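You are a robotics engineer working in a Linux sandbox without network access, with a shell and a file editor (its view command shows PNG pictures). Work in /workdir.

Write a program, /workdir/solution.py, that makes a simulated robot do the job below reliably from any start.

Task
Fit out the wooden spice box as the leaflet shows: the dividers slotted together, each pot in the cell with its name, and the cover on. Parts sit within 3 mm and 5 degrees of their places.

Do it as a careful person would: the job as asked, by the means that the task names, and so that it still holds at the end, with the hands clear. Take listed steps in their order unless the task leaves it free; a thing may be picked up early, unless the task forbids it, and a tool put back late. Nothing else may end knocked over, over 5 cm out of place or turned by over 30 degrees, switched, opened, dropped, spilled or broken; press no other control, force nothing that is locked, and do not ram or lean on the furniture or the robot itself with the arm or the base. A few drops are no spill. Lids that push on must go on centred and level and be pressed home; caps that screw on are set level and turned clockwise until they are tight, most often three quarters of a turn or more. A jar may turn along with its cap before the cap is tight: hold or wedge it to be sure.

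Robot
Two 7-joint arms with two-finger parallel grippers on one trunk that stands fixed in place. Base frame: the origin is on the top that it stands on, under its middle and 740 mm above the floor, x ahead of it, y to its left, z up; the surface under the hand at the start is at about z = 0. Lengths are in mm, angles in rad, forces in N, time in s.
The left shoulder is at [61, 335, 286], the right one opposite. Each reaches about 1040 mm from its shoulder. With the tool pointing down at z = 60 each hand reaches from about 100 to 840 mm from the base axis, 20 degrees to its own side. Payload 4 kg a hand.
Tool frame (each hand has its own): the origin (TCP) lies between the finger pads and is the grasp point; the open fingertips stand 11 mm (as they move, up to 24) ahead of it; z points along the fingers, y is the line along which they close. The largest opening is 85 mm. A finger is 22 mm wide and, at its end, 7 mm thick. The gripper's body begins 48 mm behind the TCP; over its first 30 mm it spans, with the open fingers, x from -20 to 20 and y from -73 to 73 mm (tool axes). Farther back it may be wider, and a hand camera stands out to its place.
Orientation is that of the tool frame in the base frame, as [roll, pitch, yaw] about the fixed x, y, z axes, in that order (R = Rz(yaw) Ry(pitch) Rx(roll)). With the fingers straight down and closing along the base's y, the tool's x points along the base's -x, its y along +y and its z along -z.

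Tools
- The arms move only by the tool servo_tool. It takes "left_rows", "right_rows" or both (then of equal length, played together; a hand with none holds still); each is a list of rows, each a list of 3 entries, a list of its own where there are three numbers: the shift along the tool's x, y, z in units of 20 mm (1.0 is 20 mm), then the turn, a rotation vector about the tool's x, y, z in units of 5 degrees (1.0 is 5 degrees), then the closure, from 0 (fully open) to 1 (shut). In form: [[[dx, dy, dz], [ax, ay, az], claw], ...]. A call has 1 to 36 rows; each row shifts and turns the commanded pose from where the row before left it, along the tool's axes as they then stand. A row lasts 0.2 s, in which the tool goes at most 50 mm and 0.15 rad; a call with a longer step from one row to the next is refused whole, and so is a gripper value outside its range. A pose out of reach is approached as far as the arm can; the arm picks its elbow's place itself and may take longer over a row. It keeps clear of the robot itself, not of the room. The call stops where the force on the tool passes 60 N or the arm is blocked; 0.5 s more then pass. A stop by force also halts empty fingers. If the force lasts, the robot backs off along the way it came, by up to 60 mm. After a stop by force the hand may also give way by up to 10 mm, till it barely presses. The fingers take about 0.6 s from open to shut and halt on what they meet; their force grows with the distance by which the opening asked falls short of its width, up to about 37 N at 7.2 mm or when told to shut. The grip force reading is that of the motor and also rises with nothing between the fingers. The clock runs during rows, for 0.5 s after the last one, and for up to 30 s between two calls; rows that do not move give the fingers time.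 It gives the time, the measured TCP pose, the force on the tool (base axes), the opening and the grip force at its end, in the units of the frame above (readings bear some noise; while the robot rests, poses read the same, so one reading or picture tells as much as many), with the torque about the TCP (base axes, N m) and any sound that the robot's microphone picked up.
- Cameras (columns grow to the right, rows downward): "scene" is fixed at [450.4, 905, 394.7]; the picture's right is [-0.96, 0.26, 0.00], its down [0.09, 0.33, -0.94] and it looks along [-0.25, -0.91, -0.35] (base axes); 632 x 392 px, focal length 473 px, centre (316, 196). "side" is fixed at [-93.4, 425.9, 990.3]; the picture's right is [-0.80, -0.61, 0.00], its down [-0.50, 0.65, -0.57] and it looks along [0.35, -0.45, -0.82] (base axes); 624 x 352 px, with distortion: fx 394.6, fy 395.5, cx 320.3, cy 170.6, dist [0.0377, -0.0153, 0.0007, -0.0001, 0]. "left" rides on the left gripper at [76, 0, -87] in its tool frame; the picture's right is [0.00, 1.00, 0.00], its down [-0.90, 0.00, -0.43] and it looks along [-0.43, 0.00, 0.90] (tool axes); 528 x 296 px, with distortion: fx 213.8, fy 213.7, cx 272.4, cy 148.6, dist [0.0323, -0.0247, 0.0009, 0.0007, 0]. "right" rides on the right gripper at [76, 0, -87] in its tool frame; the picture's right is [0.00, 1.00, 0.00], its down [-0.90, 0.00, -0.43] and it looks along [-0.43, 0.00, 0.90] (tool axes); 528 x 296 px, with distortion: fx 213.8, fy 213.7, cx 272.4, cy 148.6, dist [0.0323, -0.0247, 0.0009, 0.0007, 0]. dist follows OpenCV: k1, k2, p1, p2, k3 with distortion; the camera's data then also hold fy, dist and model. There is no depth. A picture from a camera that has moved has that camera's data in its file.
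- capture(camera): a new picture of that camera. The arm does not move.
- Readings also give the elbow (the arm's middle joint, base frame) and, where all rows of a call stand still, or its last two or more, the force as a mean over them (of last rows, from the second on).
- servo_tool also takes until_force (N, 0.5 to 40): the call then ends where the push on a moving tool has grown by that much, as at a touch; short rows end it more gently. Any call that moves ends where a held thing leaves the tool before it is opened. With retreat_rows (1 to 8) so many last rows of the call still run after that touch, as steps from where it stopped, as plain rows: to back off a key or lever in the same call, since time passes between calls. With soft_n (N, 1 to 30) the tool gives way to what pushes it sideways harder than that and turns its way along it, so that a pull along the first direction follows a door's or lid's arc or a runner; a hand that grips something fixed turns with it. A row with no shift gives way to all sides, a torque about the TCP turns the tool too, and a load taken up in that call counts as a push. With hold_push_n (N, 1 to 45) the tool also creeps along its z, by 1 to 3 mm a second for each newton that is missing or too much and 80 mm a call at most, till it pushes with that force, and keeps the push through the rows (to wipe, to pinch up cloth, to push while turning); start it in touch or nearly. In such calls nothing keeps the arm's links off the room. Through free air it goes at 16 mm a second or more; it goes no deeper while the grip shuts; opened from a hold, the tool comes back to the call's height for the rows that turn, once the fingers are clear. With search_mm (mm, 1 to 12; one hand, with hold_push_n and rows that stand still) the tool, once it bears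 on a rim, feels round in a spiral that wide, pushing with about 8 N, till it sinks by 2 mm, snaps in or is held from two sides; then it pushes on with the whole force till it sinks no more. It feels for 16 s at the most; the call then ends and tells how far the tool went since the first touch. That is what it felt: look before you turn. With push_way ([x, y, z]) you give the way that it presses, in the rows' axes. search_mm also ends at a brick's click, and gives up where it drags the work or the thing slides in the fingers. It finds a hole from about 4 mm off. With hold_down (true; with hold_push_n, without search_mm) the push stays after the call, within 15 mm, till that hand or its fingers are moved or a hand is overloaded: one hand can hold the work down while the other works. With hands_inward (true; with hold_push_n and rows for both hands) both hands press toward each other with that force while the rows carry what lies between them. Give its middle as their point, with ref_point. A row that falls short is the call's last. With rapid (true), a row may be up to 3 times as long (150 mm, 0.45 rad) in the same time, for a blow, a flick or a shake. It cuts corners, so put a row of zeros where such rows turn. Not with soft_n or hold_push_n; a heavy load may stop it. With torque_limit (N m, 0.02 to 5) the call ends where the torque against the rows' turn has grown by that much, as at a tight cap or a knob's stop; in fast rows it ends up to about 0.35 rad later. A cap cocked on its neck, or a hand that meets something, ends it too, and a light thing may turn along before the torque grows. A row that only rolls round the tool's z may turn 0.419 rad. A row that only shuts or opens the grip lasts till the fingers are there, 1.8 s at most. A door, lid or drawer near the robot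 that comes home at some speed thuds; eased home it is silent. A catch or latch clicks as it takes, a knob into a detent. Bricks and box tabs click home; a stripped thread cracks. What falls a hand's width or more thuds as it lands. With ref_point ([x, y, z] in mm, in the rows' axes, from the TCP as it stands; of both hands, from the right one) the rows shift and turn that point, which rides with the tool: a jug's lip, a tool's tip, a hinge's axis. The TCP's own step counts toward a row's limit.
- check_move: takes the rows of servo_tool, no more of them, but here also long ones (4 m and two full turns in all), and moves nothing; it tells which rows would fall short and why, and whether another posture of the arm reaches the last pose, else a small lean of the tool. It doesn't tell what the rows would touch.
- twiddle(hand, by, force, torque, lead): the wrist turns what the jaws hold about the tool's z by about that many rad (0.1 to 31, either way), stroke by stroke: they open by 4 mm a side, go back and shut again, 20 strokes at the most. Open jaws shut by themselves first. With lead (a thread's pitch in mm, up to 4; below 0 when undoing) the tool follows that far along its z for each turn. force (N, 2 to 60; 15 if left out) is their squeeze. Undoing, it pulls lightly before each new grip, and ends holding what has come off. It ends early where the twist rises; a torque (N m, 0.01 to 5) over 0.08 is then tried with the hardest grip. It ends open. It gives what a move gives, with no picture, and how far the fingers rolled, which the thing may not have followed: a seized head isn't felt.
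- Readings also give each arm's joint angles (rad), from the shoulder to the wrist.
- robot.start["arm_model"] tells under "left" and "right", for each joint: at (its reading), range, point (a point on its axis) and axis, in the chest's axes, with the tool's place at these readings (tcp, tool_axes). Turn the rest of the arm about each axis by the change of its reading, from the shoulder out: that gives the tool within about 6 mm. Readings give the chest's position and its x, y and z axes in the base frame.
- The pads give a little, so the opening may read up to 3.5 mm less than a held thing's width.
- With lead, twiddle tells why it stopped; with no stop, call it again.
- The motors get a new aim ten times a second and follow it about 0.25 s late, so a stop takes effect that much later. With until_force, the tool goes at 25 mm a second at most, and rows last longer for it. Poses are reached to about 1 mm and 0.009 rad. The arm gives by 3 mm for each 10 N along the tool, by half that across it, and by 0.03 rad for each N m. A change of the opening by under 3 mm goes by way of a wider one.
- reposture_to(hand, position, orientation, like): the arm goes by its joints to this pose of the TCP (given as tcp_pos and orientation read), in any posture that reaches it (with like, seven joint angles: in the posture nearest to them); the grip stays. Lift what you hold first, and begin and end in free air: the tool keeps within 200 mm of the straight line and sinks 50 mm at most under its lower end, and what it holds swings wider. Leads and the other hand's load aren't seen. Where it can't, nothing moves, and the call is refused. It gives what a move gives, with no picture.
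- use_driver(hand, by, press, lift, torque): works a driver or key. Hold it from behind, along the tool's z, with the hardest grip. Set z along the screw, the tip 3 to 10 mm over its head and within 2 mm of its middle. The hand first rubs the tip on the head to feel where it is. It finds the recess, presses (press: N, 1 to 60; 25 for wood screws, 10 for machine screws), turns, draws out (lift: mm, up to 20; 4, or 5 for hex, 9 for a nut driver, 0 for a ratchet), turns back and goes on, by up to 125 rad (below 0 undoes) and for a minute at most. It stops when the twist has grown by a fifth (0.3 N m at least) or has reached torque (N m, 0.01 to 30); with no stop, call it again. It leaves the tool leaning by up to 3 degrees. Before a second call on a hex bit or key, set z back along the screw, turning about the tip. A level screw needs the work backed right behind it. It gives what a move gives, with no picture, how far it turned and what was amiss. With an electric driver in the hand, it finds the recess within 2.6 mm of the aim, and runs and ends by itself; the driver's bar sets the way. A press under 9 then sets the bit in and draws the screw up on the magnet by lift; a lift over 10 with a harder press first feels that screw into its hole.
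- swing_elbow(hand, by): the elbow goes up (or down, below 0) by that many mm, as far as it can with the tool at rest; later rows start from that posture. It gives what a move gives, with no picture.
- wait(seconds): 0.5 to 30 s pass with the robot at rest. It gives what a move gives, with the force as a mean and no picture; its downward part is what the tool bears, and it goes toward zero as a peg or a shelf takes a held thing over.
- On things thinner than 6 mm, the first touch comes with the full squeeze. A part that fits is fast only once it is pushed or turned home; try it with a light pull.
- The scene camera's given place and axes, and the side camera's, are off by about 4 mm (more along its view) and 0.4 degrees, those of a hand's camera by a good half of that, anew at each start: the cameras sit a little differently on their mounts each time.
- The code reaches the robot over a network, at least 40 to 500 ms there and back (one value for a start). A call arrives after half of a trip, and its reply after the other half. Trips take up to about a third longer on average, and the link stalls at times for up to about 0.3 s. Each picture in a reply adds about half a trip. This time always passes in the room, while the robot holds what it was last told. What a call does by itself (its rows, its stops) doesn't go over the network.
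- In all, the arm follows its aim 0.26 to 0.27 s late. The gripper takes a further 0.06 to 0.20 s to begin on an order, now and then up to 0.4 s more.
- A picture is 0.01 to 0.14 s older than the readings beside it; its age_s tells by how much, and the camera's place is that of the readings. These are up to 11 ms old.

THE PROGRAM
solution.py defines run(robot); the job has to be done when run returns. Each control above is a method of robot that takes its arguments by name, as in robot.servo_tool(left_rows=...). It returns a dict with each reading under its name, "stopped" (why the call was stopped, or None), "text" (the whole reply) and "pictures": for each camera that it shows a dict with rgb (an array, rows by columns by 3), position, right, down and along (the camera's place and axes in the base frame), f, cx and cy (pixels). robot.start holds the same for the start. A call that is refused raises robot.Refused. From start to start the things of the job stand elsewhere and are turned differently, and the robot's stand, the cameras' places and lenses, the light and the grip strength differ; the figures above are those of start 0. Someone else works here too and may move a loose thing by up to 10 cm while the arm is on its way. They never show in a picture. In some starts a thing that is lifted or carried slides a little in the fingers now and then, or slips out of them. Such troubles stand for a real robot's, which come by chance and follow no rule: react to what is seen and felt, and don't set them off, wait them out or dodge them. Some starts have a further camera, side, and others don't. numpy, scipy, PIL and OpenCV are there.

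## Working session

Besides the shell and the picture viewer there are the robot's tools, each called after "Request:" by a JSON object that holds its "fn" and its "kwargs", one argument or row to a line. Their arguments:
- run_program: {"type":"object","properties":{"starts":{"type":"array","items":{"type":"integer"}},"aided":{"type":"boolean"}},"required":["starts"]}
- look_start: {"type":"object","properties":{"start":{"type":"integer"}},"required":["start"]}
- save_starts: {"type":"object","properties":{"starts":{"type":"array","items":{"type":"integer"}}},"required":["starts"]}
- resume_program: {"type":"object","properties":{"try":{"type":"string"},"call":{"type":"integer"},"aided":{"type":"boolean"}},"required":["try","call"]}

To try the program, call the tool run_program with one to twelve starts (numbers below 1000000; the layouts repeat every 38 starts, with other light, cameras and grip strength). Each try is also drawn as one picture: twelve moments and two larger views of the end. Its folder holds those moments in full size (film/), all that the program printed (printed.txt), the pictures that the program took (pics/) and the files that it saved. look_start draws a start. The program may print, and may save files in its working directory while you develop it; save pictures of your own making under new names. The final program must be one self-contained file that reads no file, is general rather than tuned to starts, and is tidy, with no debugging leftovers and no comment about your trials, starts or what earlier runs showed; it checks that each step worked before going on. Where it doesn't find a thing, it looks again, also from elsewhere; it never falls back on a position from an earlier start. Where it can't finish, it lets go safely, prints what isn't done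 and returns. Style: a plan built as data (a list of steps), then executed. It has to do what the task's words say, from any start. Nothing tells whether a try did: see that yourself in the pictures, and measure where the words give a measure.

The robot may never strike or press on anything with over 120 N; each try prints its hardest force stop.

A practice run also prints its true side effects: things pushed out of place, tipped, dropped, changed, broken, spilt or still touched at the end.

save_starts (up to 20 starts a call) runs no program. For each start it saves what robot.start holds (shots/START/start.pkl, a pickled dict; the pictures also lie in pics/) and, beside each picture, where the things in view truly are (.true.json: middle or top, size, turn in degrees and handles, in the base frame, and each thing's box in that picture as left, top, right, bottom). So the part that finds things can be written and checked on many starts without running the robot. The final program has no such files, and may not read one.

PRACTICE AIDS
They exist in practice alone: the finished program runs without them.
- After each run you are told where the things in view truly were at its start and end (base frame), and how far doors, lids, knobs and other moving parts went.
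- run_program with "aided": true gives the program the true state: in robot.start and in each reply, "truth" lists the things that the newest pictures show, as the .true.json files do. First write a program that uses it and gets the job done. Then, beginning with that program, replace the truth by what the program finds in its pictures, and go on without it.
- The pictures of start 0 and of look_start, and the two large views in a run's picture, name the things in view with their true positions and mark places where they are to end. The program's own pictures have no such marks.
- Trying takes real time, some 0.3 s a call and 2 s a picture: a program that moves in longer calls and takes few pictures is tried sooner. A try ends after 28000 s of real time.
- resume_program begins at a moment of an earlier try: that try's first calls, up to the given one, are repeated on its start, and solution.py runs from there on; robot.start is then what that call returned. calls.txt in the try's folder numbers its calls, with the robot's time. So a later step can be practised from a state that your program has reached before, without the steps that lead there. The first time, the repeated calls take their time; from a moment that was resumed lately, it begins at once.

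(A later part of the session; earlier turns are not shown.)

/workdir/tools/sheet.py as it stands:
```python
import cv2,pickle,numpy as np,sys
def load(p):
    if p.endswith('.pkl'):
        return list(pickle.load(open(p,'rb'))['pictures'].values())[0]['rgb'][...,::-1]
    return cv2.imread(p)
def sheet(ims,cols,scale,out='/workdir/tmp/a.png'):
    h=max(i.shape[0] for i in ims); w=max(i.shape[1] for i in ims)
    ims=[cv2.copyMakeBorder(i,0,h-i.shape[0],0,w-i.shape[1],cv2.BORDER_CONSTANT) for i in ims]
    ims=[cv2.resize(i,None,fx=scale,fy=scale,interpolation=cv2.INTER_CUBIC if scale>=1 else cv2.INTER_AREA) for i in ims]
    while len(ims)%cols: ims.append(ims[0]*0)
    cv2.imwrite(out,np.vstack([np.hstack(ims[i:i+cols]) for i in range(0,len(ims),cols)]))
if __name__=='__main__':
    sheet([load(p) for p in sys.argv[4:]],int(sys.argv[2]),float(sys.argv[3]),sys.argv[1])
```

Request:
{"fn": "run_program", "kwargs": {
  "starts": [1,3,6,8,12,19,27,30],
  "aided": true
}}

```text
start 1: the program ran to its end; ended at 103 s after 48 calls; force stops 0; side effects: none; picture: runs/009_start1/film.png
truly, at the start (base frame, mm): wooden spice box middle [307.0, -130.0, 19.0], turned -142.0 degrees; long divider middle [415.0, 350.0, 25.0], turned -90.0 degrees; short divider middle [367.0, 350.0, 25.0], turned -90.0 degrees; short divider middle [463.0, 350.0, 25.0], turned -90.0 degrees; turmeric pot middle [548.0, -483.0, 24.0], turned -106.0 degrees; chilli pot middle [255.0, -313.0, 24.0], turned 96.0 degrees; cardamom pot middle [268.0, -392.0, 24.0], turned 79.0 degrees; salt pot middle [364.0, -549.0, 30.0], turned -74.0 degrees; mustard pot middle [286.0, -521.0, 24.0], turned -165.0 degrees; cumin pot middle [479.0, -320.0, 36.0], turned -156.0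 degrees; glazed cover middle [261.0, 149.0, 37.0], turned -32.0 degrees; spice box leaflet middle [651.0, -120.0, 133.0], turned -89.0 degrees; jar board middle [415.0, -400.0, 6.0], turned -90.0 degrees; divider board middle [415.0, 230.0, 11.0], turned -90.0 degrees
truly, at the end (base frame, mm): wooden spice box middle [307.0, -130.0, 19.0], turned -142.0 degrees; long divider middle [415.0, 350.0, 25.0], turned -90.0 degrees; short divider middle [367.0, 350.0, 25.0], turned -90.0 degrees; short divider middle [463.0, 350.0, 25.0], turned -90.0 degrees; turmeric pot middle [548.0, -483.0, 24.0], turned -106.0 degrees; chilli pot middle [255.0, -313.0, 24.0], turned 96.0 degrees; cardamom pot middle [268.0, -392.0, 24.0], turned 79.0 degrees; salt pot middle [364.0, -549.0, 30.0], turned -74.0 degrees; mustard pot middle [286.0, -521.0, 24.0], turned -165.0 degrees; cumin pot middle [479.0, -320.0, 36.0], turned -156.0 degrees; glazed cover middle [261.0, 149.0, 37.0], turned -32.0 degrees; divider board middle [415.0, 230.0, 11.0], turned -90.0 degrees; jar board middle [415.0, -400.0, 6.0], turned -90.0 degrees
 -0.98] 7.1
survey left [0.845, 0.042, 0.089, 1.415, -0.002, 1.681, 0.815] [0.77 0.04 0.   1.41 0.   1.68 0.81] 13.2
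survey left [0.883, 0.103, 0.056, 1.386, 0.237, 1.904, 0.796] [0.84 0.1  0.   1.38 0.24 1.91 0.79] 15.6
park [0.89, -0.023, 0.12, 1.107, -0.01, 1.011, 0.017] [59.0, 339.9, 705.0]
survey right [-0.054, 0.002, -0.405, 1.464, 0.003, 1.677, -1.925] [ 0.36 -0.01 -0.    1.48  0.    1.68 -1.93] 22.4
box right [-0.035, 0.304, -0.719, 2.189, 0.298, 0.74, 0.853] [ 0.56  0.22 -0.    2.21  0.    0.71  1.18] 29.1
box right [0.583, 0.243, -0.248, 2.194, 0.082, 0.714, -1.29] [ 0.8   0.23 -0.    2.2  -0.01  0.71 -1.19] 34.0
turmeric pot right [-0.103, 0.613, 0.182, 1.578, -0.119, 0.962, -1.253] [-0.21  0.61 -0.    1.57  0.01  0.96 -1.36] 38.0
turmeric pot right [-0.482, 0.581, -0.232, 1.676, 0.159, 0.904, 0.113] [-0.33  0.56 -0.    1.68 -0.    0.89  0.25] 42.0
chilli pot right [-1.019, 0.197, -1.023, 2.423, 0.286, 0.632, 1.873] [-0.1   0.09 -0.    2.45 -0.    0.61  2.2 ] 47.2
chilli pot right [-0.162, 0.309, -0.513, 2.248, 0.281, 0.99, 0.045] [ 0.26  0.26 -0.    2.26  0.14  0.96  0.23] 51.4
cardamom pot right [-1.318, 0.253, -0.977, 2.377, 0.344, 0.651, 1.644] [-0.47  0.13 -0.    2.4  -0.01  0.61  2.04] 55.0
cardamom pot right [-0.646, 0.367, -0.581, 2.178, 0.279, 1.028, -0.061] [-0.18  0.3  -0.    2.19  0.1   0.99  0.18] 59.3
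salt pot right [-0.935, 0.33, -0.374, 2.112, 0.18, 0.726, -0.075] [-0.63  0.3  -0.    2.12  0.    0.71  0.11] 62.2
salt pot right [-1.297, 0.501, -0.766, 1.958, 0.454, 0.86, 1.267] [-0.74  0.38 -0.    1.98  0.    0.78  1.72] 66.3
mustard pot right [-1.492, 0.382, -0.824, 2.182, 0.422, 0.737, 1.429] [-0.84  0.26 -0.    2.2   0.01  0.67  1.88] 68.5
mustard pot right [-1.155, 0.195, -0.459, 2.34, 0.141, 0.632, 0.134] [-0.75  0.16 -0.    2.35 -0.01  0.62  0.3 ] 72.5
cumin pot right [-0.569, 0.494, -0.747, 1.937, 0.435, 0.881, 0.12] [-0.03  0.38 -0.    1.96  0.01  0.81  0.55] 75.9
cumin pot right [-0.737, 0.763, -1.091, 1.749, 0.745, 1.103, 1.421] [-0.08  0.48 -0.    1.77 -0.01  0.88  2.11] 80.0
cover left [0.792, 0.052, 0.223, 2.232, -0.016, 0.862, 1.574] [ 0.58  0.06  0.    2.23 -0.    0.86  1.55] 90.9
cover left [0.888, -0.005, 0.127, 2.307, 0.003, 0.836, -0.208] [ 0.77 -0.    0.    2.31  0.    0.83 -0.22] 95.1
dividers left [0.363, 0.29, 0.527, 2.199, -0.218, 0.703, 0.312] [-0.06  0.27  0.    2.18  0.01  0.69  0.06] 98.2
dividers left [-0.072, 0.356, 0.138, 2.046, -0.072, 0.742, 1.827] [-0.18  0.36  0.    2.04 -0.    0.74  1.75] 102.4

start 3: the program ran to its end; ended at 96 s after 48 calls; force stops 0; side effects: none; picture: runs/009_start3/film.png
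truly, at the start (base frame, mm): wooden spice box middle [300.0, -86.0, 19.0], turned 178.0 degrees; long divider middle [315.0, 350.0, 25.0], turned -90.0 degrees; short divider middle [267.0, 350.0, 25.0], turned -90.0 degrees; short divider middle [363.0, 350.0, 25.0], turned -90.0 degrees; turmeric pot middle [457.0, -423.0, 24.0], turned 59.0 degrees; chilli pot middle [172.0, -232.0, 24.0], turned 108.0 degrees; cardamom pot middle [286.0, -324.0, 36.0], turned 36.0 degrees; salt pot middle [242.0, -454.0, 36.0], turned -24.0 degrees; mustard pot middle [263.0, -580.0, 24.0], turned 133.0 degrees; cumin pot middle [359.0, -210.0, 24.0], turned -148.0 degrees; glazed cover middle [184.0, 121.0, 38.0], turned 11.0 degrees; spice box leaflet middle [533.0, -57.0, 133.0], turned -92.0 degrees; jar board middle [315.0, -400.0, 6.0], turned -90.0 degrees
truly, at the end (base frame, mm): wooden spice box middle [300.0, -86.0, 19.0], turned 178.0 degrees; long divider middle [315.0, 350.0, 25.0], turned -90.0 degrees; short divider middle [267.0, 350.0, 25.0], turned -90.0 degrees; short divider middle [363.0, 350.0, 25.0], turned -90.0 degrees; turmeric pot middle [457.0, -423.0, 24.0], turned 59.0 degrees; chilli pot middle [172.0, -232.0, 24.0], turned 108.0 degrees; cardamom pot middle [286.0, -324.0, 36.0], turned 36.0 degrees; salt pot middle [242.0, -454.0, 36.0], turned -24.0 degrees; mustard pot middle [263.0, -580.0, 24.0], turned 133.0 degrees; cumin pot middle [359.0, -210.0, 24.0], turned -148.0 degrees; glazed cover middle [184.0, 121.0, 38.0], turned 11.0 degrees; divider board middle [315.0, 230.0, 11.0], turned -90.0 degrees; jar board middle [315.0, -400.0, 6.0], turned -90.0 degrees
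5.3
survey left [0.712, 0.052, -0.049, 1.412, 0.0, 1.677, 0.806] [ 0.76  0.05  0.    1.42 -0.    1.68  0.81] 11.5
survey left [0.761, 0.112, -0.082, 1.377, 0.255, 1.911, 0.787] [0.83 0.11 0.   1.38 0.25 1.91 0.79] 13.6
park [0.679, -0.024, -0.087, 1.098, -0.021, 1.023, 0.016] [53.5, 342.3, 707.0]
survey right [0.15, -0.002, -0.197, 1.468, 0.0, 1.679, -1.918] [ 0.35 -0.01 -0.    1.47  0.    1.68 -1.92] 20.1
box right [0.353, 0.269, -0.485, 2.18, 0.182, 0.731, 0.079] [ 0.76  0.23 -0.    2.19 -0.01  0.72  0.28] 25.5
box right [0.909, 0.332, 0.014, 2.04, -0.003, 0.764, -1.997] [ 0.9   0.33 -0.    2.04  0.    0.76 -2.01] 30.3
turmeric pot right [0.115, 0.485, 0.347, 1.848, -0.215, 0.848, -1.758] [-0.13  0.48 -0.    1.84 -0.    0.83 -1.96] 33.7
turmeric pot right [-0.206, 0.375, -0.021, 2.026, 0.019, 0.738, -0.421] [-0.18  0.37 -0.    2.03  0.01  0.74 -0.41] 37.5
chilli pot right [0.103, 0.171, -0.36, 2.41, -0.124, 0.885, -0.375] [ 0.43  0.15 -0.    2.42 -0.19  0.89 -0.29] 40.5
chilli pot right [0.429, 0.223, -0.682, 2.393, 0.328, 0.934, 0.131] [ 1.03  0.16 -0.    2.41  0.19  0.89  0.32] 44.2
cardamom pot right [-0.396, 0.035, -0.232, 2.443, 0.012, 0.66, 1.201] [-0.16  0.03 -0.    2.45 -0.    0.66  1.21] 47.0
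cardamom pot right [-0.159, 0.295, -0.047, 2.152, -0.115, 1.03, -0.264] [-0.12  0.29 -0.    2.15 -0.13  1.03 -0.25] 51.0
salt pot right [-0.194, 0.056, 0.234, 2.419, -0.03, 0.667, -1.648] [-0.41  0.06 -0.    2.41 -0.01  0.66 -1.68] 55.0
salt pot right [-0.635, 0.295, -0.047, 2.147, 0.016, 1.051, -0.016] [-0.59  0.29 -0.    2.15  0.    1.05 -0.  ] 58.9
mustard pot right [-0.775, 0.211, 0.112, 2.281, -0.033, 0.653, -0.141] [-0.87  0.21 -0.    2.28  0.01  0.65 -0.19] 61.5
mustard pot right [-0.44, 0.316, 0.396, 2.147, -0.185, 0.714, -1.587] [-0.75  0.31 -0.    2.14 -0.    0.7  -1.79] 65.4
cumin pot right [0.401, 0.298, -0.14, 2.159, 0.066, 0.686, -1.635] [ 0.52  0.29 -0.    2.16  0.    0.68 -1.57] 69.2
cumin pot right [-0.061, 0.251, -0.504, 2.272, 0.199, 0.658, -0.138] [ 0.37  0.21 -0.    2.29  0.    0.64  0.08] 73.0
cover left [0.742, -0.059, -0.208, 2.363, -0.009, 0.831, 0.433] [ 0.97 -0.06  0.    2.37  0.01  0.83  0.4 ] 81.7
cover left [0.702, 0.058, -0.199, 2.234, 0.014, 0.852, 2.04] [ 0.9   0.05  0.    2.24 -0.    0.85  2.06] 85.7
dividers left [0.236, 0.07, 0.358, 2.463, -0.045, 0.614, 0.155] [-0.09  0.08  0.    2.45 -0.    0.61  0.09] 91.7
dividers left [-0.014, 0.185, 0.276, 2.33, -0.082, 0.639, 1.927] [-0.25  0.19  0.    2.32  0.    0.63  1.82] 95.8

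start 6: the program ran to its end; ended at 108 s after 48 calls; force stops 0; side effects: none; picture: runs/009_start6/film.png
truly, at the start (base frame, mm): wooden spice box middle [331.0, -131.0, 19.0], turned -86.0 degrees; long divider middle [415.0, 350.0, 25.0], turned -90.0 degrees; short divider middle [367.0, 350.0, 25.0], turned -90.0 degrees; short divider middle [463.0, 350.0, 25.0], turned -90.0 degrees; turmeric pot middle [303.0, -301.0, 24.0], turned 147.0 degrees; chilli pot middle [369.0, -545.0, 30.0], turned -57.0 degrees; cardamom pot middle [484.0, -219.0, 25.0], turned -5.0 degrees; salt pot middle [268.0, -436.0, 24.0], turned -118.0 degrees; mustard pot middle [480.0, -551.0, 29.0], turned -102.0 degrees; cumin pot middle [472.0, -117.0, 24.0], turned 126.0 degrees; glazed cover middle [244.0, 145.0, 36.0], turned -27.0 degrees; spice box leaflet middle [646.0, -73.0, 133.0], turned -89.0 degrees; jar board middle [415.0, -400.0, 6.0], turned -90.0 degrees; divider board middle [415.0, 230.0, 11.0], turned -90.0 degrees
truly, at the end (base frame, mm): wooden spice box middle [331.0, -131.0, 19.0], turned -86.0 degrees; long divider middle [415.0, 350.0, 25.0], turned -90.0 degrees; short divider middle [367.0, 350.0, 25.0], turned -90.0 degrees; short divider middle [463.0, 350.0, 25.0], turned -90.0 degrees; turmeric pot middle [303.0, -301.0, 24.0], turned 147.0 degrees; chilli pot middle [369.0, -545.0, 30.0], turned -57.0 degrees; cardamom pot middle [484.0, -219.0, 25.0], turned -5.0 degrees; salt pot middle [268.0, -436.0, 24.0], turned -118.0 degrees; mustard pot middle [480.0, -551.0, 29.0], turned -102.0 degrees; cumin pot middle [472.0, -117.0, 24.0], turned 126.0 degrees; glazed cover middle [244.0, 145.0, 36.0], turned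 -27.0 degrees; divider board middle [415.0, 230.0, 11.0], turned -90.0 degrees; jar board middle [415.0, -400.0, 6.0], turned -90.0 degrees
8 -0.98] 12.8
survey left [0.578, 0.054, -0.192, 1.407, 0.009, 1.681, 0.805] [ 0.76  0.05  0.    1.41 -0.    1.68  0.81] 19.0
survey left [0.642, 0.12, -0.229, 1.372, 0.267, 1.918, 0.754] [0.84 0.11 0.   1.38 0.25 1.91 0.78] 21.4
park [0.548, -0.021, -0.206, 1.094, -0.035, 1.021, 0.026] [55.3, 341.4, 709.0]
survey right [-0.094, 0.01, -0.442, 1.459, 0.005, 1.679, -1.918] [ 0.35 -0.   -0.    1.47  0.    1.68 -1.92] 28.3
box right [-0.15, 0.522, -0.948, 2.012, 0.555, 0.883, 1.604] [ 0.53  0.34 -0.    2.04  0.    0.76  2.17] 36.4
box right [0.269, 0.248, -0.438, 2.199, 0.157, 0.723, -0.243] [ 0.64  0.22 -0.    2.21 -0.    0.71 -0.07] 41.4
turmeric pot right [-0.801, 0.173, -0.826, 2.417, 0.215, 0.618, 0.852] [-0.05  0.1  -0.    2.44 -0.    0.6   1.1 ] 44.6
turmeric pot right [-0.852, 0.443, -1.122, 2.258, 0.59, 0.77, 1.869] [ 0.02  0.22 -0.    2.28  0.    0.64  2.53] 48.6
chilli pot right [-1.251, 0.567, -0.803, 1.873, 0.504, 0.918, 1.78] [-0.7   0.43 -0.    1.89 -0.    0.82  2.27] 51.9
chilli pot right [-1.038, 0.361, -0.436, 2.073, 0.222, 0.752, 0.532] [-0.69  0.32 -0.    2.09  0.    0.73  0.76] 56.0
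cardamom pot right [-0.302, 0.562, -0.686, 1.871, 0.452, 0.874, 0.443] [ 0.18  0.46 -0.    1.89 -0.    0.8   0.88] 59.5
cardamom pot right [-0.417, 0.806, -1.042, 1.662, 0.757, 1.127, 1.714] [ 0.19  0.55 -0.    1.69 -0.    0.9   2.37] 63.5
salt pot right [-1.504, 0.351, -1.087, 2.323, 0.496, 0.707, 1.63] [-0.61  0.17 -0.    2.35  0.01  0.62  2.19] 67.0
salt pot right [-0.794, 0.398, -0.613, 2.143, 0.358, 1.045, 0.012] [-0.31  0.33 -0.    2.16  0.15  0.99  0.28] 71.1
mustard pot right [-0.922, 0.569, -0.571, 1.77, 0.379, 0.918, 0.183] [-0.53  0.49 -0.    1.78  0.    0.87  0.53] 74.0
mustard pot right [-1.096, 0.808, -0.948, 1.567, 0.703, 1.138, 1.491] [-0.56  0.6  -0.    1.59 -0.    0.95  2.06] 78.0
cumin pot right [-0.192, 0.895, -1.1, 1.571, 0.836, 1.215, 1.55] [ 0.4   0.61 -0.    1.6   0.    0.94  2.22] 82.1
cumin pot right [-0.091, 0.614, -0.768, 1.81, 0.524, 0.93, 0.209] [ 0.42  0.48 -0.    1.83 -0.    0.83  0.7 ] 86.2
cover left [0.539, 0.044, -0.093, 2.257, 0.007, 0.841, 1.405] [0.63 0.04 0.   2.26 0.   0.84 1.41] 96.1
cover left [0.639, -0.021, -0.199, 2.314, -0.002, 0.846, -0.36] [ 0.85 -0.03  0.    2.32  0.    0.85 -0.37] 100.4
dividers left [0.18, 0.269, 0.314, 2.206, -0.127, 0.684, 0.222] [-0.08  0.27  0.    2.2   0.    0.68  0.07] 103.4
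dividers left [-0.236, 0.37, -0.073, 2.03, 0.037, 0.745, 1.703] [-0.17  0.37  0.    2.03 -0.    0.74  1.74] 107.7

start 8: the program ran to its end; ended at 79 s after 48 calls; force stops 0; side effects: none; picture: runs/009_start8/film.png
truly, at the start (base frame, mm): wooden spice box middle [399.0, -279.0, 19.0], turned -45.0 degrees; long divider middle [122.0, 114.0, 25.0], turned -47.0 degrees; short divider middle [87.0, 81.0, 25.0], turned -47.0 degrees; short divider middle [157.0, 147.0, 25.0], turned -47.0 degrees; turmeric pot middle [524.0, -244.0, 24.0], turned 127.0 degrees; chilli pot middle [706.0, -488.0, 36.0], turned -144.0 degrees; cardamom pot middle [722.0, -295.0, 24.0], turned 62.0 degrees; salt pot middle [448.0, -463.0, 24.0], turned -60.0 degrees; mustard pot middle [696.0, -632.0, 24.0], turned -155.0 degrees; cumin pot middle [678.0, -385.0, 36.0], turned -25.0 degrees; glazed cover middle [251.0, -76.0, 42.0], turned 147.0 degrees; spice box leaflet middle [546.0, 1.0, 133.0], turned -43.0 degrees; divider board middle [204.0, 27.0, 11.0], turned -47.0 degrees
truly, at the end (base frame, mm): wooden spice box middle [399.0, -279.0, 19.0], turned -45.0 degrees; long divider middle [122.0, 114.0, 25.0], turned -47.0 degrees; short divider middle [87.0, 81.0, 25.0], turned -47.0 degrees; short divider middle [157.0, 147.0, 25.0], turned -47.0 degrees; turmeric pot middle [524.0, -244.0, 24.0], turned 127.0 degrees; chilli pot middle [706.0, -488.0, 36.0], turned -144.0 degrees; cardamom pot middle [722.0, -295.0, 24.0], turned 62.0 degrees; salt pot middle [448.0, -463.0, 24.0], turned -60.0 degrees; mustard pot middle [696.0, -632.0, 24.0], turned -155.0 degrees; cumin pot middle [678.0, -385.0, 36.0], turned -25.0 degrees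; glazed cover middle [251.0, -76.0, 42.0], turned 147.0 degrees; divider board middle [204.0, 27.0, 11.0], turned -47.0 degrees; pan board middle [-21.0, 134.0, -179.0], turned -45.0 degrees; spice box leaflet middle [546.0, 1.0, 133.0], turned -43.0 degrees
8 -0.98] 4.7
survey left [0.553, 0.056, -0.222, 1.408, 0.014, 1.679, 0.801] [ 0.76  0.05  0.    1.41 -0.    1.68  0.81] 10.0
survey left [0.616, 0.113, -0.255, 1.377, 0.269, 1.913, 0.757] [0.84 0.1  0.   1.38 0.25 1.91 0.79] 11.8
park [0.525, -0.016, -0.232, 1.091, -0.026, 1.025, 0.023] [55.1, 339.9, 706.1]
survey right [0.204, -0.012, -0.136, 1.47, -0.005, 1.684, -1.913] [ 0.35 -0.02 -0.    1.47 -0.    1.68 -1.92] 17.9
box right [0.195, 0.354, -0.07, 2.009, 0.035, 0.78, -2.14] [ 0.25  0.35 -0.    2.01  0.    0.78 -2.11] 20.6
box right [-0.353, 0.29, -0.583, 2.187, 0.241, 0.726, -0.11] [ 0.13  0.23 -0.    2.2   0.    0.7   0.15] 25.0
turmeric pot right [-0.244, 0.567, -0.579, 1.805, 0.393, 0.888, 0.01] [ 0.15  0.49 -0.    1.82  0.    0.84  0.37] 27.0
turmeric pot right [-0.447, 0.799, -0.941, 1.599, 0.7, 1.108, 1.351] [ 0.09  0.59 -0.    1.62 -0.01  0.93  1.93] 30.5
chilli pot right [-0.476, 1.145, -0.763, 0.6, 0.682, 1.543, 1.651] [-0.3   1.06 -0.    0.62  0.    1.47  1.87] 33.2
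chilli pot right [-0.478, 0.935, -0.527, 0.997, 0.433, 1.307, 0.101] [-0.26  0.87 -0.    1.01 -0.    1.26  0.34] 36.7
cardamom pot right [-0.229, 0.969, -0.623, 1.011, 0.522, 1.3, 0.216] [ 0.02  0.88 -0.    1.03 -0.    1.23  0.5 ] 38.8
cardamom pot right [-0.199, 1.176, -0.841, 0.597, 0.763, 1.541, 1.789] [-0.01  1.08 -0.    0.61  0.    1.45  2.03] 42.3
salt pot right [-1.019, 0.674, -0.918, 1.815, 0.644, 0.977, 1.393] [-0.42  0.48 -0.    1.84  0.    0.82  1.99] 45.3
salt pot right [-0.789, 0.443, -0.546, 1.998, 0.321, 0.787, 0.126] [-0.38  0.38 -0.    2.01  0.    0.75  0.45] 48.7
mustard pot right [-0.609, 1.056, -0.435, 0.735, 0.375, 1.41, 0.323] [-0.47  1.02 -0.    0.75 -0.01  1.38  0.48] 51.5
mustard pot right [-0.421, 1.082, -0.136, 0.614, 0.126, 1.445, -1.157] [-0.38  1.08 -0.    0.62  0.    1.44 -1.12] 55.0
cumin pot right [-0.15, 0.829, -0.251, 1.136, 0.201, 1.197, -1.141] [-0.03  0.81 -0.    1.14  0.    1.19 -1.02] 57.5
cumin pot right [-0.026, 0.969, 0.058, 0.815, -0.049, 1.36, -2.478] [-0.04  0.97 -0.    0.81  0.    1.36 -2.5 ] 61.0
cover left [0.867, 0.429, -0.258, 1.737, 0.127, 0.991, 0.974] [1.05 0.41 0.   1.74 0.   0.98 1.09] 68.2
cover left [1.248, 0.377, 0.098, 1.799, -0.047, 0.965, -0.552] [ 1.18  0.38  0.    1.8  -0.    0.96 -0.6 ] 71.9
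dividers left [1.686, 0.148, 0.265, 2.37, -0.065, 0.63, -2.126] [ 1.46  0.15  0.    2.36  0.    0.63 -2.21] 75.2
dividers left [1.012, 0.323, -0.154, 2.169, -0.084, 0.983, -0.291] [ 1.14  0.31  0.    2.17 -0.13  0.99 -0.23] 78.9

start 12: the program ran to its end; ended at 87 s after 48 calls; force stops 0; side effects: none; picture: runs/009_start12/film.png
truly, at the start (base frame, mm): wooden spice box middle [328.0, -131.0, 19.0], turned 75.0 degrees; long divider middle [415.0, 350.0, 25.0], turned -90.0 degrees; short divider middle [367.0, 350.0, 25.0], turned -90.0 degrees; short divider middle [463.0, 350.0, 25.0], turned -90.0 degrees; turmeric pot middle [294.0, -341.0, 24.0], turned -110.0 degrees; chilli pot middle [501.0, -560.0, 24.0], turned 112.0 degrees; cardamom pot middle [476.0, -97.0, 24.0], turned -29.0 degrees; salt pot middle [521.0, -356.0, 30.0], turned 118.0 degrees; mustard pot middle [556.0, -469.0, 25.0], turned -93.0 degrees; cumin pot middle [365.0, -578.0, 24.0], turned -58.0 degrees; glazed cover middle [315.0, 124.0, 40.0], turned -173.0 degrees; jar board middle [415.0, -400.0, 6.0], turned -90.0 degrees; spice box leaflet middle [636.0, -41.0, 133.0], turned -89.0 degrees; divider board middle [415.0, 230.0, 11.0], turned -90.0 degrees
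truly, at the end (base frame, mm): wooden spice box middle [328.0, -131.0, 19.0], turned 75.0 degrees; long divider middle [415.0, 350.0, 25.0], turned -90.0 degrees; short divider middle [367.0, 350.0, 25.0], turned -90.0 degrees; short divider middle [463.0, 350.0, 25.0], turned -90.0 degrees; turmeric pot middle [294.0, -341.0, 24.0], turned -110.0 degrees; chilli pot middle [501.0, -560.0, 24.0], turned 112.0 degrees; cardamom pot middle [476.0, -97.0, 24.0], turned -29.0 degrees; salt pot middle [521.0, -356.0, 30.0], turned 118.0 degrees; mustard pot middle [556.0, -469.0, 25.0], turned -93.0 degrees; cumin pot middle [365.0, -578.0, 24.0], turned -58.0 degrees; glazed cover middle [315.0, 124.0, 40.0], turned -173.0 degrees; divider board middle [415.0, 230.0, 11.0], turned -90.0 degrees; jar board middle [415.0, -400.0, 6.0], turned -90.0 degrees
8 -0.98] 12.2
survey left [0.445, 0.066, -0.339, 1.405, 0.019, 1.677, 0.789] [ 0.76  0.05  0.    1.41 -0.    1.68  0.81] 17.0
survey left [0.518, 0.122, -0.368, 1.37, 0.276, 1.916, 0.738] [0.84 0.11 0.   1.38 0.24 1.9  0.78] 18.7
park [0.421, -0.021, -0.328, 1.096, -0.047, 1.021, 0.042] [50.9, 338.4, 706.7]
survey right [-0.171, 0.005, -0.518, 1.471, 0.005, 1.667, -1.916] [ 0.35 -0.01 -0.    1.49  0.    1.67 -1.92] 24.6
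box right [0.236, 0.358, -0.665, 2.096, 0.305, 0.782, -1.854] [ 0.76  0.28 -0.    2.11 -0.01  0.75 -1.52] 27.1
box right [-0.37, 0.84, -1.466, 2.049, 0.929, 1.187, 0.871] [ 0.52  0.31 -0.    2.08  0.    0.75  1.86] 32.8
turmeric pot right [-1.288, 0.735, -1.606, 2.358, 0.892, 1.045, 0.679] [-0.23  0.14 -0.    2.38  0.01  0.62  1.79] 35.3
turmeric pot right [-0.733, 0.56, -1.007, 2.1, 0.438, 1.136, -0.483] [-0.01  0.34 -0.    2.12  0.03  1.03  0.05] 38.6
chilli pot right [-0.976, 0.674, -0.771, 1.716, 0.541, 0.981, -0.522] [-0.48  0.53 -0.    1.74 -0.01  0.88 -0.03] 41.0
chilli pot right [-1.162, 0.909, -1.124, 1.571, 0.86, 1.22, 0.853] [-0.57  0.61 -0.    1.6  -0.    0.94  1.54] 44.3
cardamom pot right [-0.229, 0.953, -1.243, 1.627, 0.939, 1.276, 0.899] [ 0.42  0.58 -0.    1.65  0.    0.92  1.67] 47.7
cardamom pot right [-0.094, 0.696, -0.93, 1.784, 0.658, 1.0, -0.504] [ 0.5   0.49 -0.    1.81  0.    0.84  0.09] 51.0
salt pot right [-0.63, 0.614, -0.845, 1.838, 0.553, 0.942, -0.459] [-0.06  0.45 -0.    1.86 -0.01  0.83  0.07] 53.4
salt pot right [-0.808, 0.878, -1.182, 1.669, 0.864, 1.21, 0.915] [-0.15  0.54 -0.    1.69 -0.    0.91  1.65] 56.7
mustard pot right [-0.918, 0.901, -1.072, 1.517, 0.824, 1.225, 0.763] [-0.36  0.63 -0.    1.54  0.    0.97  1.4 ] 58.9
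mustard pot right [-0.702, 0.686, -0.717, 1.655, 0.517, 1.002, -0.641] [-0.26  0.56 -0.    1.67 -0.    0.9  -0.2 ] 62.2
cumin pot right [-1.117, 0.431, -0.625, 2.046, 0.361, 0.768, -0.768] [-0.64  0.35 -0.    2.06  0.    0.72 -0.4 ] 64.4
cumin pot right [-0.73, 0.457, -0.206, 1.89, 0.124, 0.81, -2.087] [-0.58  0.44 -0.    1.9  -0.    0.8  -1.97] 67.7
cover left [0.414, 0.161, -0.19, 2.126, 0.033, 0.86, 0.826] [ 0.58  0.15  0.    2.13 -0.01  0.86  0.87] 73.9
cover left [0.257, 0.291, -0.429, 1.963, 0.157, 0.918, 2.253] [0.6  0.26 0.   1.97 0.01 0.91 2.41] 77.4
dividers left [0.195, 0.274, 0.321, 2.196, -0.134, 0.688, 0.215] [-0.06  0.27  0.    2.19 -0.    0.68  0.06] 82.9
dividers left [-0.229, 0.365, -0.063, 2.037, 0.038, 0.742, 1.709] [-0.18  0.36  0.    2.04  0.01  0.74  1.74] 86.5

start 19: the program ran to its end; ended at 124 s after 48 calls; force stops 0; side effects: none; picture: runs/009_start19/film.png
truly, at the start (base frame, mm): wooden spice box middle [185.0, 20.0, 19.0], turned -90.0 degrees; long divider middle [273.0, 488.0, 25.0], turned -93.0 degrees; short divider middle [225.0, 491.0, 25.0], turned -93.0 degrees; short divider middle [320.0, 485.0, 25.0], turned -93.0 degrees; turmeric pot middle [269.0, -404.0, 28.0], turned -5.0 degrees; chilli pot middle [250.0, -298.0, 36.0], turned 1.0 degrees; cardamom pot middle [189.0, -420.0, 24.0], turned -105.0 degrees; salt pot middle [331.0, -56.0, 24.0], turned 0.0 degrees; mustard pot middle [223.0, -134.0, 36.0], turned -98.0 degrees; cumin pot middle [112.0, -235.0, 24.0], turned -132.0 degrees; glazed cover middle [411.0, 446.0, 36.0], turned -94.0 degrees; spice box leaflet middle [487.0, 59.0, 133.0], turned -89.0 degrees; jar board middle [265.0, -250.0, 6.0], turned -90.0 degrees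; divider board middle [266.0, 368.0, 11.0], turned -93.0 degrees
truly, at the end (base frame, mm): wooden spice box middle [185.0, 20.0, 19.0], turned -90.0 degrees; long divider middle [273.0, 488.0, 25.0], turned -93.0 degrees; short divider middle [225.0, 491.0, 25.0], turned -93.0 degrees; short divider middle [320.0, 485.0, 25.0], turned -93.0 degrees; turmeric pot middle [269.0, -404.0, 28.0], turned -5.0 degrees; chilli pot middle [250.0, -298.0, 36.0], turned 1.0 degrees; cardamom pot middle [189.0, -420.0, 24.0], turned -105.0 degrees; salt pot middle [331.0, -56.0, 24.0], turned 0.0 degrees; mustard pot middle [223.0, -134.0, 36.0], turned -98.0 degrees; cumin pot middle [112.0, -235.0, 24.0], turned -132.0 degrees; glazed cover middle [411.0, 446.0, 36.0], turned -94.0 degrees; divider board middle [266.0, 368.0, 11.0], turned -93.0 degrees
eft
survey left [0.578, 0.054, -0.194, 1.41, 0.007, 1.679, 0.799] [ 0.76  0.05  0.    1.42 -0.    1.68  0.81] 22.6
survey left [0.639, 0.113, -0.229, 1.372, 0.267, 1.916, 0.756] [0.84 0.1  0.   1.38 0.25 1.91 0.78] 25.3
park [0.55, -0.014, -0.202, 1.087, -0.042, 1.025, 0.04] [58.6, 339.3, 706.2]
survey right [-0.182, 0.01, -0.532, 1.45, 0.005, 1.681, -1.925] [ 0.35 -0.01 -0.    1.47 -0.    1.68 -1.93] 32.6
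box right [0.349, 0.625, -1.112, 1.991, 0.691, 0.963, 0.833] [ 1.11  0.35 -0.    2.02 -0.    0.77  1.54] 41.0
box right [0.894, 0.37, -0.529, 2.061, 0.267, 0.782, -1.086] [ 1.31  0.32 -0.    2.07  0.01  0.76 -0.82] 46.5
turmeric pot right [0.017, 0.054, 0.183, 2.457, -0.026, 0.63, -1.382] [-0.15  0.06 -0.    2.45 -0.01  0.63 -1.41] 51.8
turmeric pot right [-0.321, 0.319, -0.082, 2.164, 0.105, 1.009, 0.094] [-0.25  0.32 -0.    2.17  0.08  1.01  0.12] 56.2
chilli pot right [-0.412, 0.054, -0.382, 2.424, 0.031, 0.667, 2.098] [-0.03  0.04 -0.    2.43 -0.    0.67  2.13] 61.6
chilli pot right [0.099, 0.243, -0.244, 2.236, 0.161, 1.018, 0.141] [ 0.31  0.23 -0.    2.24  0.11  1.01  0.22] 66.3
cardamom pot right [-0.311, 0.18, 0.066, 2.386, 0.147, 0.908, 0.262] [-0.36  0.18 -0.    2.38  0.16  0.91  0.24] 69.5
cardamom pot right [-0.609, 0.168, 0.408, 2.423, -0.288, 0.901, -0.265] [-0.96  0.17 -0.    2.41 -0.23  0.88 -0.37] 74.0
salt pot right [0.576, 0.354, -0.314, 2.084, 0.171, 0.723, -0.476] [ 0.83  0.33 -0.    2.09  0.01  0.71 -0.31] 79.3
salt pot right [0.955, 0.421, 0.072, 1.939, -0.04, 0.784, -1.833] [ 0.9   0.42 -0.    1.94 -0.    0.78 -1.88] 83.7
mustard pot right [1.075, 0.175, 0.072, 2.274, -0.019, 0.691, -2.037] [ 1.02  0.18 -0.    2.27  0.    0.69 -2.07] 86.5
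mustard pot right [0.862, 0.045, -0.105, 2.424, 0.007, 0.67, -0.525] [ 0.97  0.04 -0.    2.43 -0.    0.67 -0.52] 90.8
cumin pot right [0.136, 0.391, 0.283, 2.44, -0.389, 1.038, -0.033] [-0.08  0.39 -0.    2.43 -0.33  1.   -0.16] 94.7
cumin pot right [0.871, 0.513, -0.169, 2.162, 0.037, 1.171, -0.094] [ 1.    0.5  -0.    2.17 -0.02  1.17 -0.01] 99.0
cover left [0.047, 0.222, 0.499, 2.068, -0.14, 0.885, 0.595] [-0.37  0.21  0.    2.05 -0.    0.88  0.44] 109.5
cover left [-0.288, 0.325, 0.161, 1.885, -0.061, 0.937, 2.119] [-0.41  0.33  0.    1.88  0.    0.93  2.05] 114.1
dividers left [-0.295, 0.124, 0.515, 2.416, -0.103, 0.621, 0.944] [-0.75  0.12  0.    2.4  -0.    0.62  0.81] 118.7
dividers left [-0.555, 0.241, 0.243, 2.243, -0.089, 0.663, 2.484] [-0.75  0.24  0.    2.24  0.    0.66  2.37] 123.3

start 27: the program ran to its end; ended at 88 s after 48 calls; force stops 0; side effects: none; picture: runs/009_start27/film.png
truly, at the start (base frame, mm): wooden spice box middle [231.0, -140.0, 19.0], turned -87.0 degrees; long divider middle [323.0, 352.0, 25.0], turned -92.0 degrees; short divider middle [275.0, 354.0, 25.0], turned -92.0 degrees; short divider middle [371.0, 350.0, 25.0], turned -92.0 degrees; turmeric pot middle [444.0, -352.0, 24.0], turned 13.0 degrees; chilli pot middle [179.0, -454.0, 25.0], turned 88.0 degrees; cardamom pot middle [257.0, -563.0, 24.0], turned -129.0 degrees; salt pot middle [361.0, -388.0, 36.0], turned 93.0 degrees; mustard pot middle [348.0, -309.0, 36.0], turned 56.0 degrees; cumin pot middle [183.0, -342.0, 24.0], turned -93.0 degrees; glazed cover middle [214.0, 119.0, 39.0], turned -90.0 degrees; spice box leaflet middle [536.0, -82.0, 133.0], turned -93.0 degrees; jar board middle [315.0, -400.0, 6.0], turned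 -90.0 degrees; divider board middle [318.0, 232.0, 11.0], turned -92.0 degrees
truly, at the end (base frame, mm): wooden spice box middle [231.0, -140.0, 19.0], turned -87.0 degrees; long divider middle [323.0, 352.0, 25.0], turned -92.0 degrees; short divider middle [275.0, 354.0, 25.0], turned -92.0 degrees; short divider middle [371.0, 350.0, 25.0], turned -92.0 degrees; turmeric pot middle [444.0, -352.0, 24.0], turned 13.0 degrees; chilli pot middle [179.0, -454.0, 25.0], turned 88.0 degrees; cardamom pot middle [257.0, -563.0, 24.0], turned -129.0 degrees; salt pot middle [361.0, -388.0, 36.0], turned 93.0 degrees; mustard pot middle [348.0, -309.0, 36.0], turned 56.0 degrees; cumin pot middle [183.0, -342.0, 24.0], turned -93.0 degrees; glazed cover middle [214.0, 119.0, 39.0], turned -90.0 degrees; divider board middle [318.0, 232.0, 11.0], turned -92.0 degrees; jar board middle [315.0, -400.0, 6.0], turned -90.0 degrees
 1.67 -0.98] 5.3
survey left [0.826, 0.047, 0.08, 1.417, -0.007, 1.677, 0.829] [ 0.75  0.05  0.    1.42 -0.    1.68  0.82] 10.7
survey left [0.876, 0.106, 0.04, 1.384, 0.248, 1.904, 0.785] [0.85 0.11 0.   1.38 0.25 1.91 0.78] 12.5
park [0.789, -0.028, 0.017, 1.107, -0.01, 1.016, 0.009] [57.5, 343.3, 705.7]
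survey right [0.094, 0.0, -0.241, 1.45, 0.0, 1.691, -1.906] [ 0.34 -0.01 -0.    1.46 -0.    1.69 -1.91] 18.6
box right [0.25, 0.223, -0.522, 2.274, 0.176, 0.682, 1.792] [ 0.7   0.18 -0.    2.29  0.    0.67  1.99] 26.1
box right [0.599, 0.063, -0.3, 2.426, 0.026, 0.648, -0.367] [ 0.89  0.05 -0.    2.43 -0.    0.65 -0.33] 30.6
turmeric pot right [0.11, 0.33, 0.15, 2.086, -0.072, 0.733, -0.438] [-0.    0.33 -0.    2.08  0.    0.73 -0.52] 33.6
turmeric pot right [0.422, 0.471, 0.524, 1.918, -0.309, 0.833, -1.763] [ 0.05  0.44 -0.    1.9   0.01  0.8  -2.08] 37.1
chilli pot right [0.565, 0.4, 0.887, 2.36, -0.079, 0.757, -2.236] [-0.12  0.31 -0.    2.34  0.29  0.79 -2.73] 39.7
chilli pot right [-0.848, 0.232, 0.08, 2.325, -0.096, 0.934, -0.115] [-0.91  0.23 -0.    2.32 -0.08  0.93 -0.15] 43.4
cardamom pot right [-0.766, 0.182, 0.075, 2.323, -0.021, 0.637, -0.194] [-0.83  0.18 -0.    2.32  0.    0.64 -0.22] 45.4
cardamom pot right [-0.429, 0.279, 0.379, 2.194, -0.157, 0.695, -1.635] [-0.73  0.27 -0.    2.18  0.    0.69 -1.82] 48.8
salt pot right [0.031, 0.269, 0.12, 2.135, -0.049, 0.742, -1.976] [-0.06  0.27 -0.    2.13 -0.    0.74 -2.03] 51.2
salt pot right [-0.248, 0.162, -0.134, 2.299, 0.037, 0.681, -0.511] [-0.12  0.16 -0.    2.3   0.    0.68 -0.48] 54.6
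mustard pot right [-0.052, 0.14, -0.234, 2.325, 0.04, 0.684, -0.728] [ 0.17  0.13 -0.    2.33 -0.01  0.68 -0.68] 56.5
mustard pot right [0.229, 0.25, 0.049, 2.161, -0.016, 0.726, -2.189] [ 0.19  0.25 -0.    2.16  0.    0.73 -2.21] 59.9
cumin pot right [-0.806, 0.168, -0.559, 2.438, -0.012, 0.895, -0.284] [-0.3   0.13 -0.    2.45 -0.1   0.9  -0.15] 63.6
cumin pot right [0.031, 0.632, -0.819, 2.229, 0.499, 1.278, -0.291] [ 0.63  0.46 -0.    2.25  0.24  1.11  0.16] 67.2
cover left [0.824, 0.009, -0.23, 2.283, -0.002, 0.85, -1.056] [ 1.06  0.    0.    2.29 -0.    0.85 -1.06] 76.2
cover left [0.983, 0.14, -0.042, 2.142, 0.01, 0.859, -2.604] [ 1.03  0.14  0.    2.14  0.    0.86 -2.6 ] 79.9
dividers left [-0.403, 0.11, -0.302, 2.424, 0.052, 0.616, 0.103] [-0.12  0.1   0.    2.43 -0.    0.62  0.16] 84.0
dividers left [-0.689, 0.241, -0.517, 2.279, 0.192, 0.66, 1.632] [-0.25  0.2   0.    2.29 -0.    0.65  1.85] 87.7

start 30: the program ran to its end; ended at 106 s after 48 calls; force stops 0; side effects: none; picture: runs/009_start30/film.png
truly, at the start (base frame, mm): wooden spice box middle [491.0, -221.0, 19.0], turned 140.0 degrees; long divider middle [117.0, 117.0, 25.0], turned -45.0 degrees; short divider middle [83.0, 83.0, 25.0], turned -45.0 degrees; short divider middle [151.0, 151.0, 25.0], turned -45.0 degrees; turmeric pot middle [755.0, -443.0, 36.0], turned -26.0 degrees; chilli pot middle [713.0, -569.0, 30.0], turned -145.0 degrees; cardamom pot middle [552.0, -500.0, 24.0], turned -60.0 degrees; salt pot middle [423.0, -331.0, 24.0], turned -157.0 degrees; mustard pot middle [647.0, -486.0, 36.0], turned -45.0 degrees; cumin pot middle [313.0, -233.0, 24.0], turned -37.0 degrees; glazed cover middle [207.0, -100.0, 41.0], turned 57.0 degrees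; spice box leaflet middle [580.0, -34.0, 133.0], turned -45.0 degrees; jar board middle [644.0, -426.0, 6.0], turned -44.0 degrees
truly, at the end (base frame, mm): wooden spice box middle [491.0, -221.0, 19.0], turned 140.0 degrees; long divider middle [117.0, 117.0, 25.0], turned -45.0 degrees; short divider middle [83.0, 83.0, 25.0], turned -45.0 degrees; short divider middle [151.0, 151.0, 25.0], turned -45.0 degrees; turmeric pot middle [755.0, -443.0, 36.0], turned -26.0 degrees; chilli pot middle [713.0, -569.0, 30.0], turned -145.0 degrees; cardamom pot middle [552.0, -500.0, 24.0], turned -60.0 degrees; salt pot middle [423.0, -331.0, 24.0], turned -157.0 degrees; mustard pot middle [647.0, -486.0, 36.0], turned -45.0 degrees; cumin pot middle [313.0, -233.0, 24.0], turned -37.0 degrees; glazed cover middle [207.0, -100.0, 41.0], turned 57.0 degrees; divider board middle [202.0, 32.0, 11.0], turned -45.0 degrees
0.98] 7.0
survey left [0.866, 0.045, 0.117, 1.419, -0.009, 1.681, 0.82] [ 0.76  0.05  0.    1.42 -0.    1.68  0.81] 13.7
survey left [0.906, 0.106, 0.08, 1.379, 0.244, 1.909, 0.796] [0.84 0.11 0.   1.38 0.25 1.91 0.78] 16.4
park [0.82, -0.028, 0.058, 1.103, -0.028, 1.019, 0.024] [56.4, 343.1, 707.6]
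survey right [-0.061, 0.0, -0.417, 1.47, 0.003, 1.67, -1.927] [ 0.37 -0.01 -0.    1.48  0.    1.67 -1.94] 23.8
box right [-0.199, 0.496, -0.597, 1.881, 0.36, 0.867, -0.204] [ 0.23  0.42 -0.    1.9   0.    0.82  0.14] 28.7
box right [0.305, 0.538, -0.03, 1.682, 0.017, 0.925, -2.108] [ 0.33  0.54 -0.    1.68 -0.    0.93 -2.1 ] 34.1
turmeric pot right [-0.108, 1.15, -0.037, 0.421, 0.033, 1.571, -1.48] [-0.1   1.15 -0.    0.42  0.    1.57 -1.47] 38.1
turmeric pot right [-0.265, 1.012, -0.295, 0.757, 0.25, 1.396, -0.012] [-0.17  0.99 -0.    0.77 -0.    1.38  0.1 ] 42.5
chilli pot right [-0.482, 0.99, -0.304, 0.815, 0.257, 1.365, 0.26] [-0.38  0.97 -0.    0.82 -0.    1.35  0.38] 45.5
chilli pot right [-0.291, 1.065, 0.002, 0.632, -0.002, 1.447, -1.204] [-0.29  1.06 -0.    0.63  0.    1.45 -1.21] 49.9
cardamom pot right [-0.267, 0.635, -0.021, 1.545, 0.016, 0.96, -1.33] [-0.25  0.63 -0.    1.55  0.    0.96 -1.32] 53.0
cardamom pot right [-0.639, 0.625, -0.443, 1.639, 0.318, 0.949, 0.012] [-0.35  0.57 -0.    1.65  0.    0.91  0.28] 57.3
salt pot right [-0.421, 0.337, -0.517, 2.154, 0.248, 0.707, -0.262] [-0.    0.29 -0.    2.17 -0.01  0.69  0.  ] 60.7
salt pot right [0.017, 0.372, -0.127, 2.028, 0.072, 0.749, -1.688] [ 0.12  0.37 -0.    2.03  0.    0.75 -1.62] 65.0
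mustard pot right [-0.23, 0.815, -0.072, 1.133, 0.051, 1.194, -1.407] [-0.19  0.81 -0.    1.13 -0.01  1.19 -1.37] 68.7
mustard pot right [-0.497, 0.78, -0.436, 1.293, 0.34, 1.138, -0.04] [-0.27  0.73 -0.    1.31  0.01  1.1   0.2 ] 73.0
cumin pot right [-0.426, 0.182, -0.836, 2.4, 0.22, 0.63, -0.056] [ 0.33  0.11 -0.    2.42 -0.01  0.62  0.2 ] 77.1
cumin pot right [-0.672, 0.459, -1.143, 2.25, 0.607, 0.785, 1.134] [ 0.21  0.22 -0.    2.28 -0.    0.65  1.81] 81.4
cover left [1.157, 0.417, -0.183, 1.758, 0.094, 0.981, -0.803] [ 1.29  0.41  0.    1.76  0.01  0.98 -0.72] 92.9
cover left [1.436, 0.508, 0.192, 1.587, -0.105, 1.054, -2.208] [ 1.31  0.51  0.    1.58  0.    1.05 -2.3 ] 97.5
dividers left [1.559, 0.134, 0.099, 2.375, -0.017, 0.632, -2.238] [ 1.48  0.14  0.    2.37  0.    0.63 -2.27] 100.9
dividers left [0.878, 0.33, -0.319, 2.178, -0.049, 0.969, -0.37] [ 1.14  0.31  0.    2.19 -0.15  0.98 -0.24] 105.5
```

```bash
cd /workdir && cat > tools/dl.py <<'E'
import pickle,glob,numpy as np,cv2,sys
sys.path.insert(0,'/workdir/tools')
from sheet import sheet
def data(s):
    return pickle.load(open(sorted(glob.glob(f'/workdir/runs/*_start{s}/data.pkl'))[-1],'rb'))
STARTS=[1,3,4,6,8,12,13,19,27,30]
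E
python3 -c "
import sys; sys.path.insert(0,'tools')
from dl import *
ims=[]
for s in (1,4,13,19,12):
    ims+=[l['pic']['rgb'][...,::-1] for l in data(s)['log'] if l['tag']=='survey']
sheet(ims,4,0.95,'tmp/a.png')
print(data(1)['log'][0]['pic'].keys()); print(data(1)['truth'][0])
"
```

```text
dict_keys(['position', 'right', 'down', 'along', 'f', 'cx', 'cy', 'fy', 'dist', 'model', 'age_s', 'rgb'])
{'name': 'wooden spice box', 'centre': [307.0, -130.0, 19.0], 'size': [208.0, 144.0, 38.0], 'yaw': -142.0, 'tilt': 0, 'foot_top_z': [0.0, 38.0]}
```

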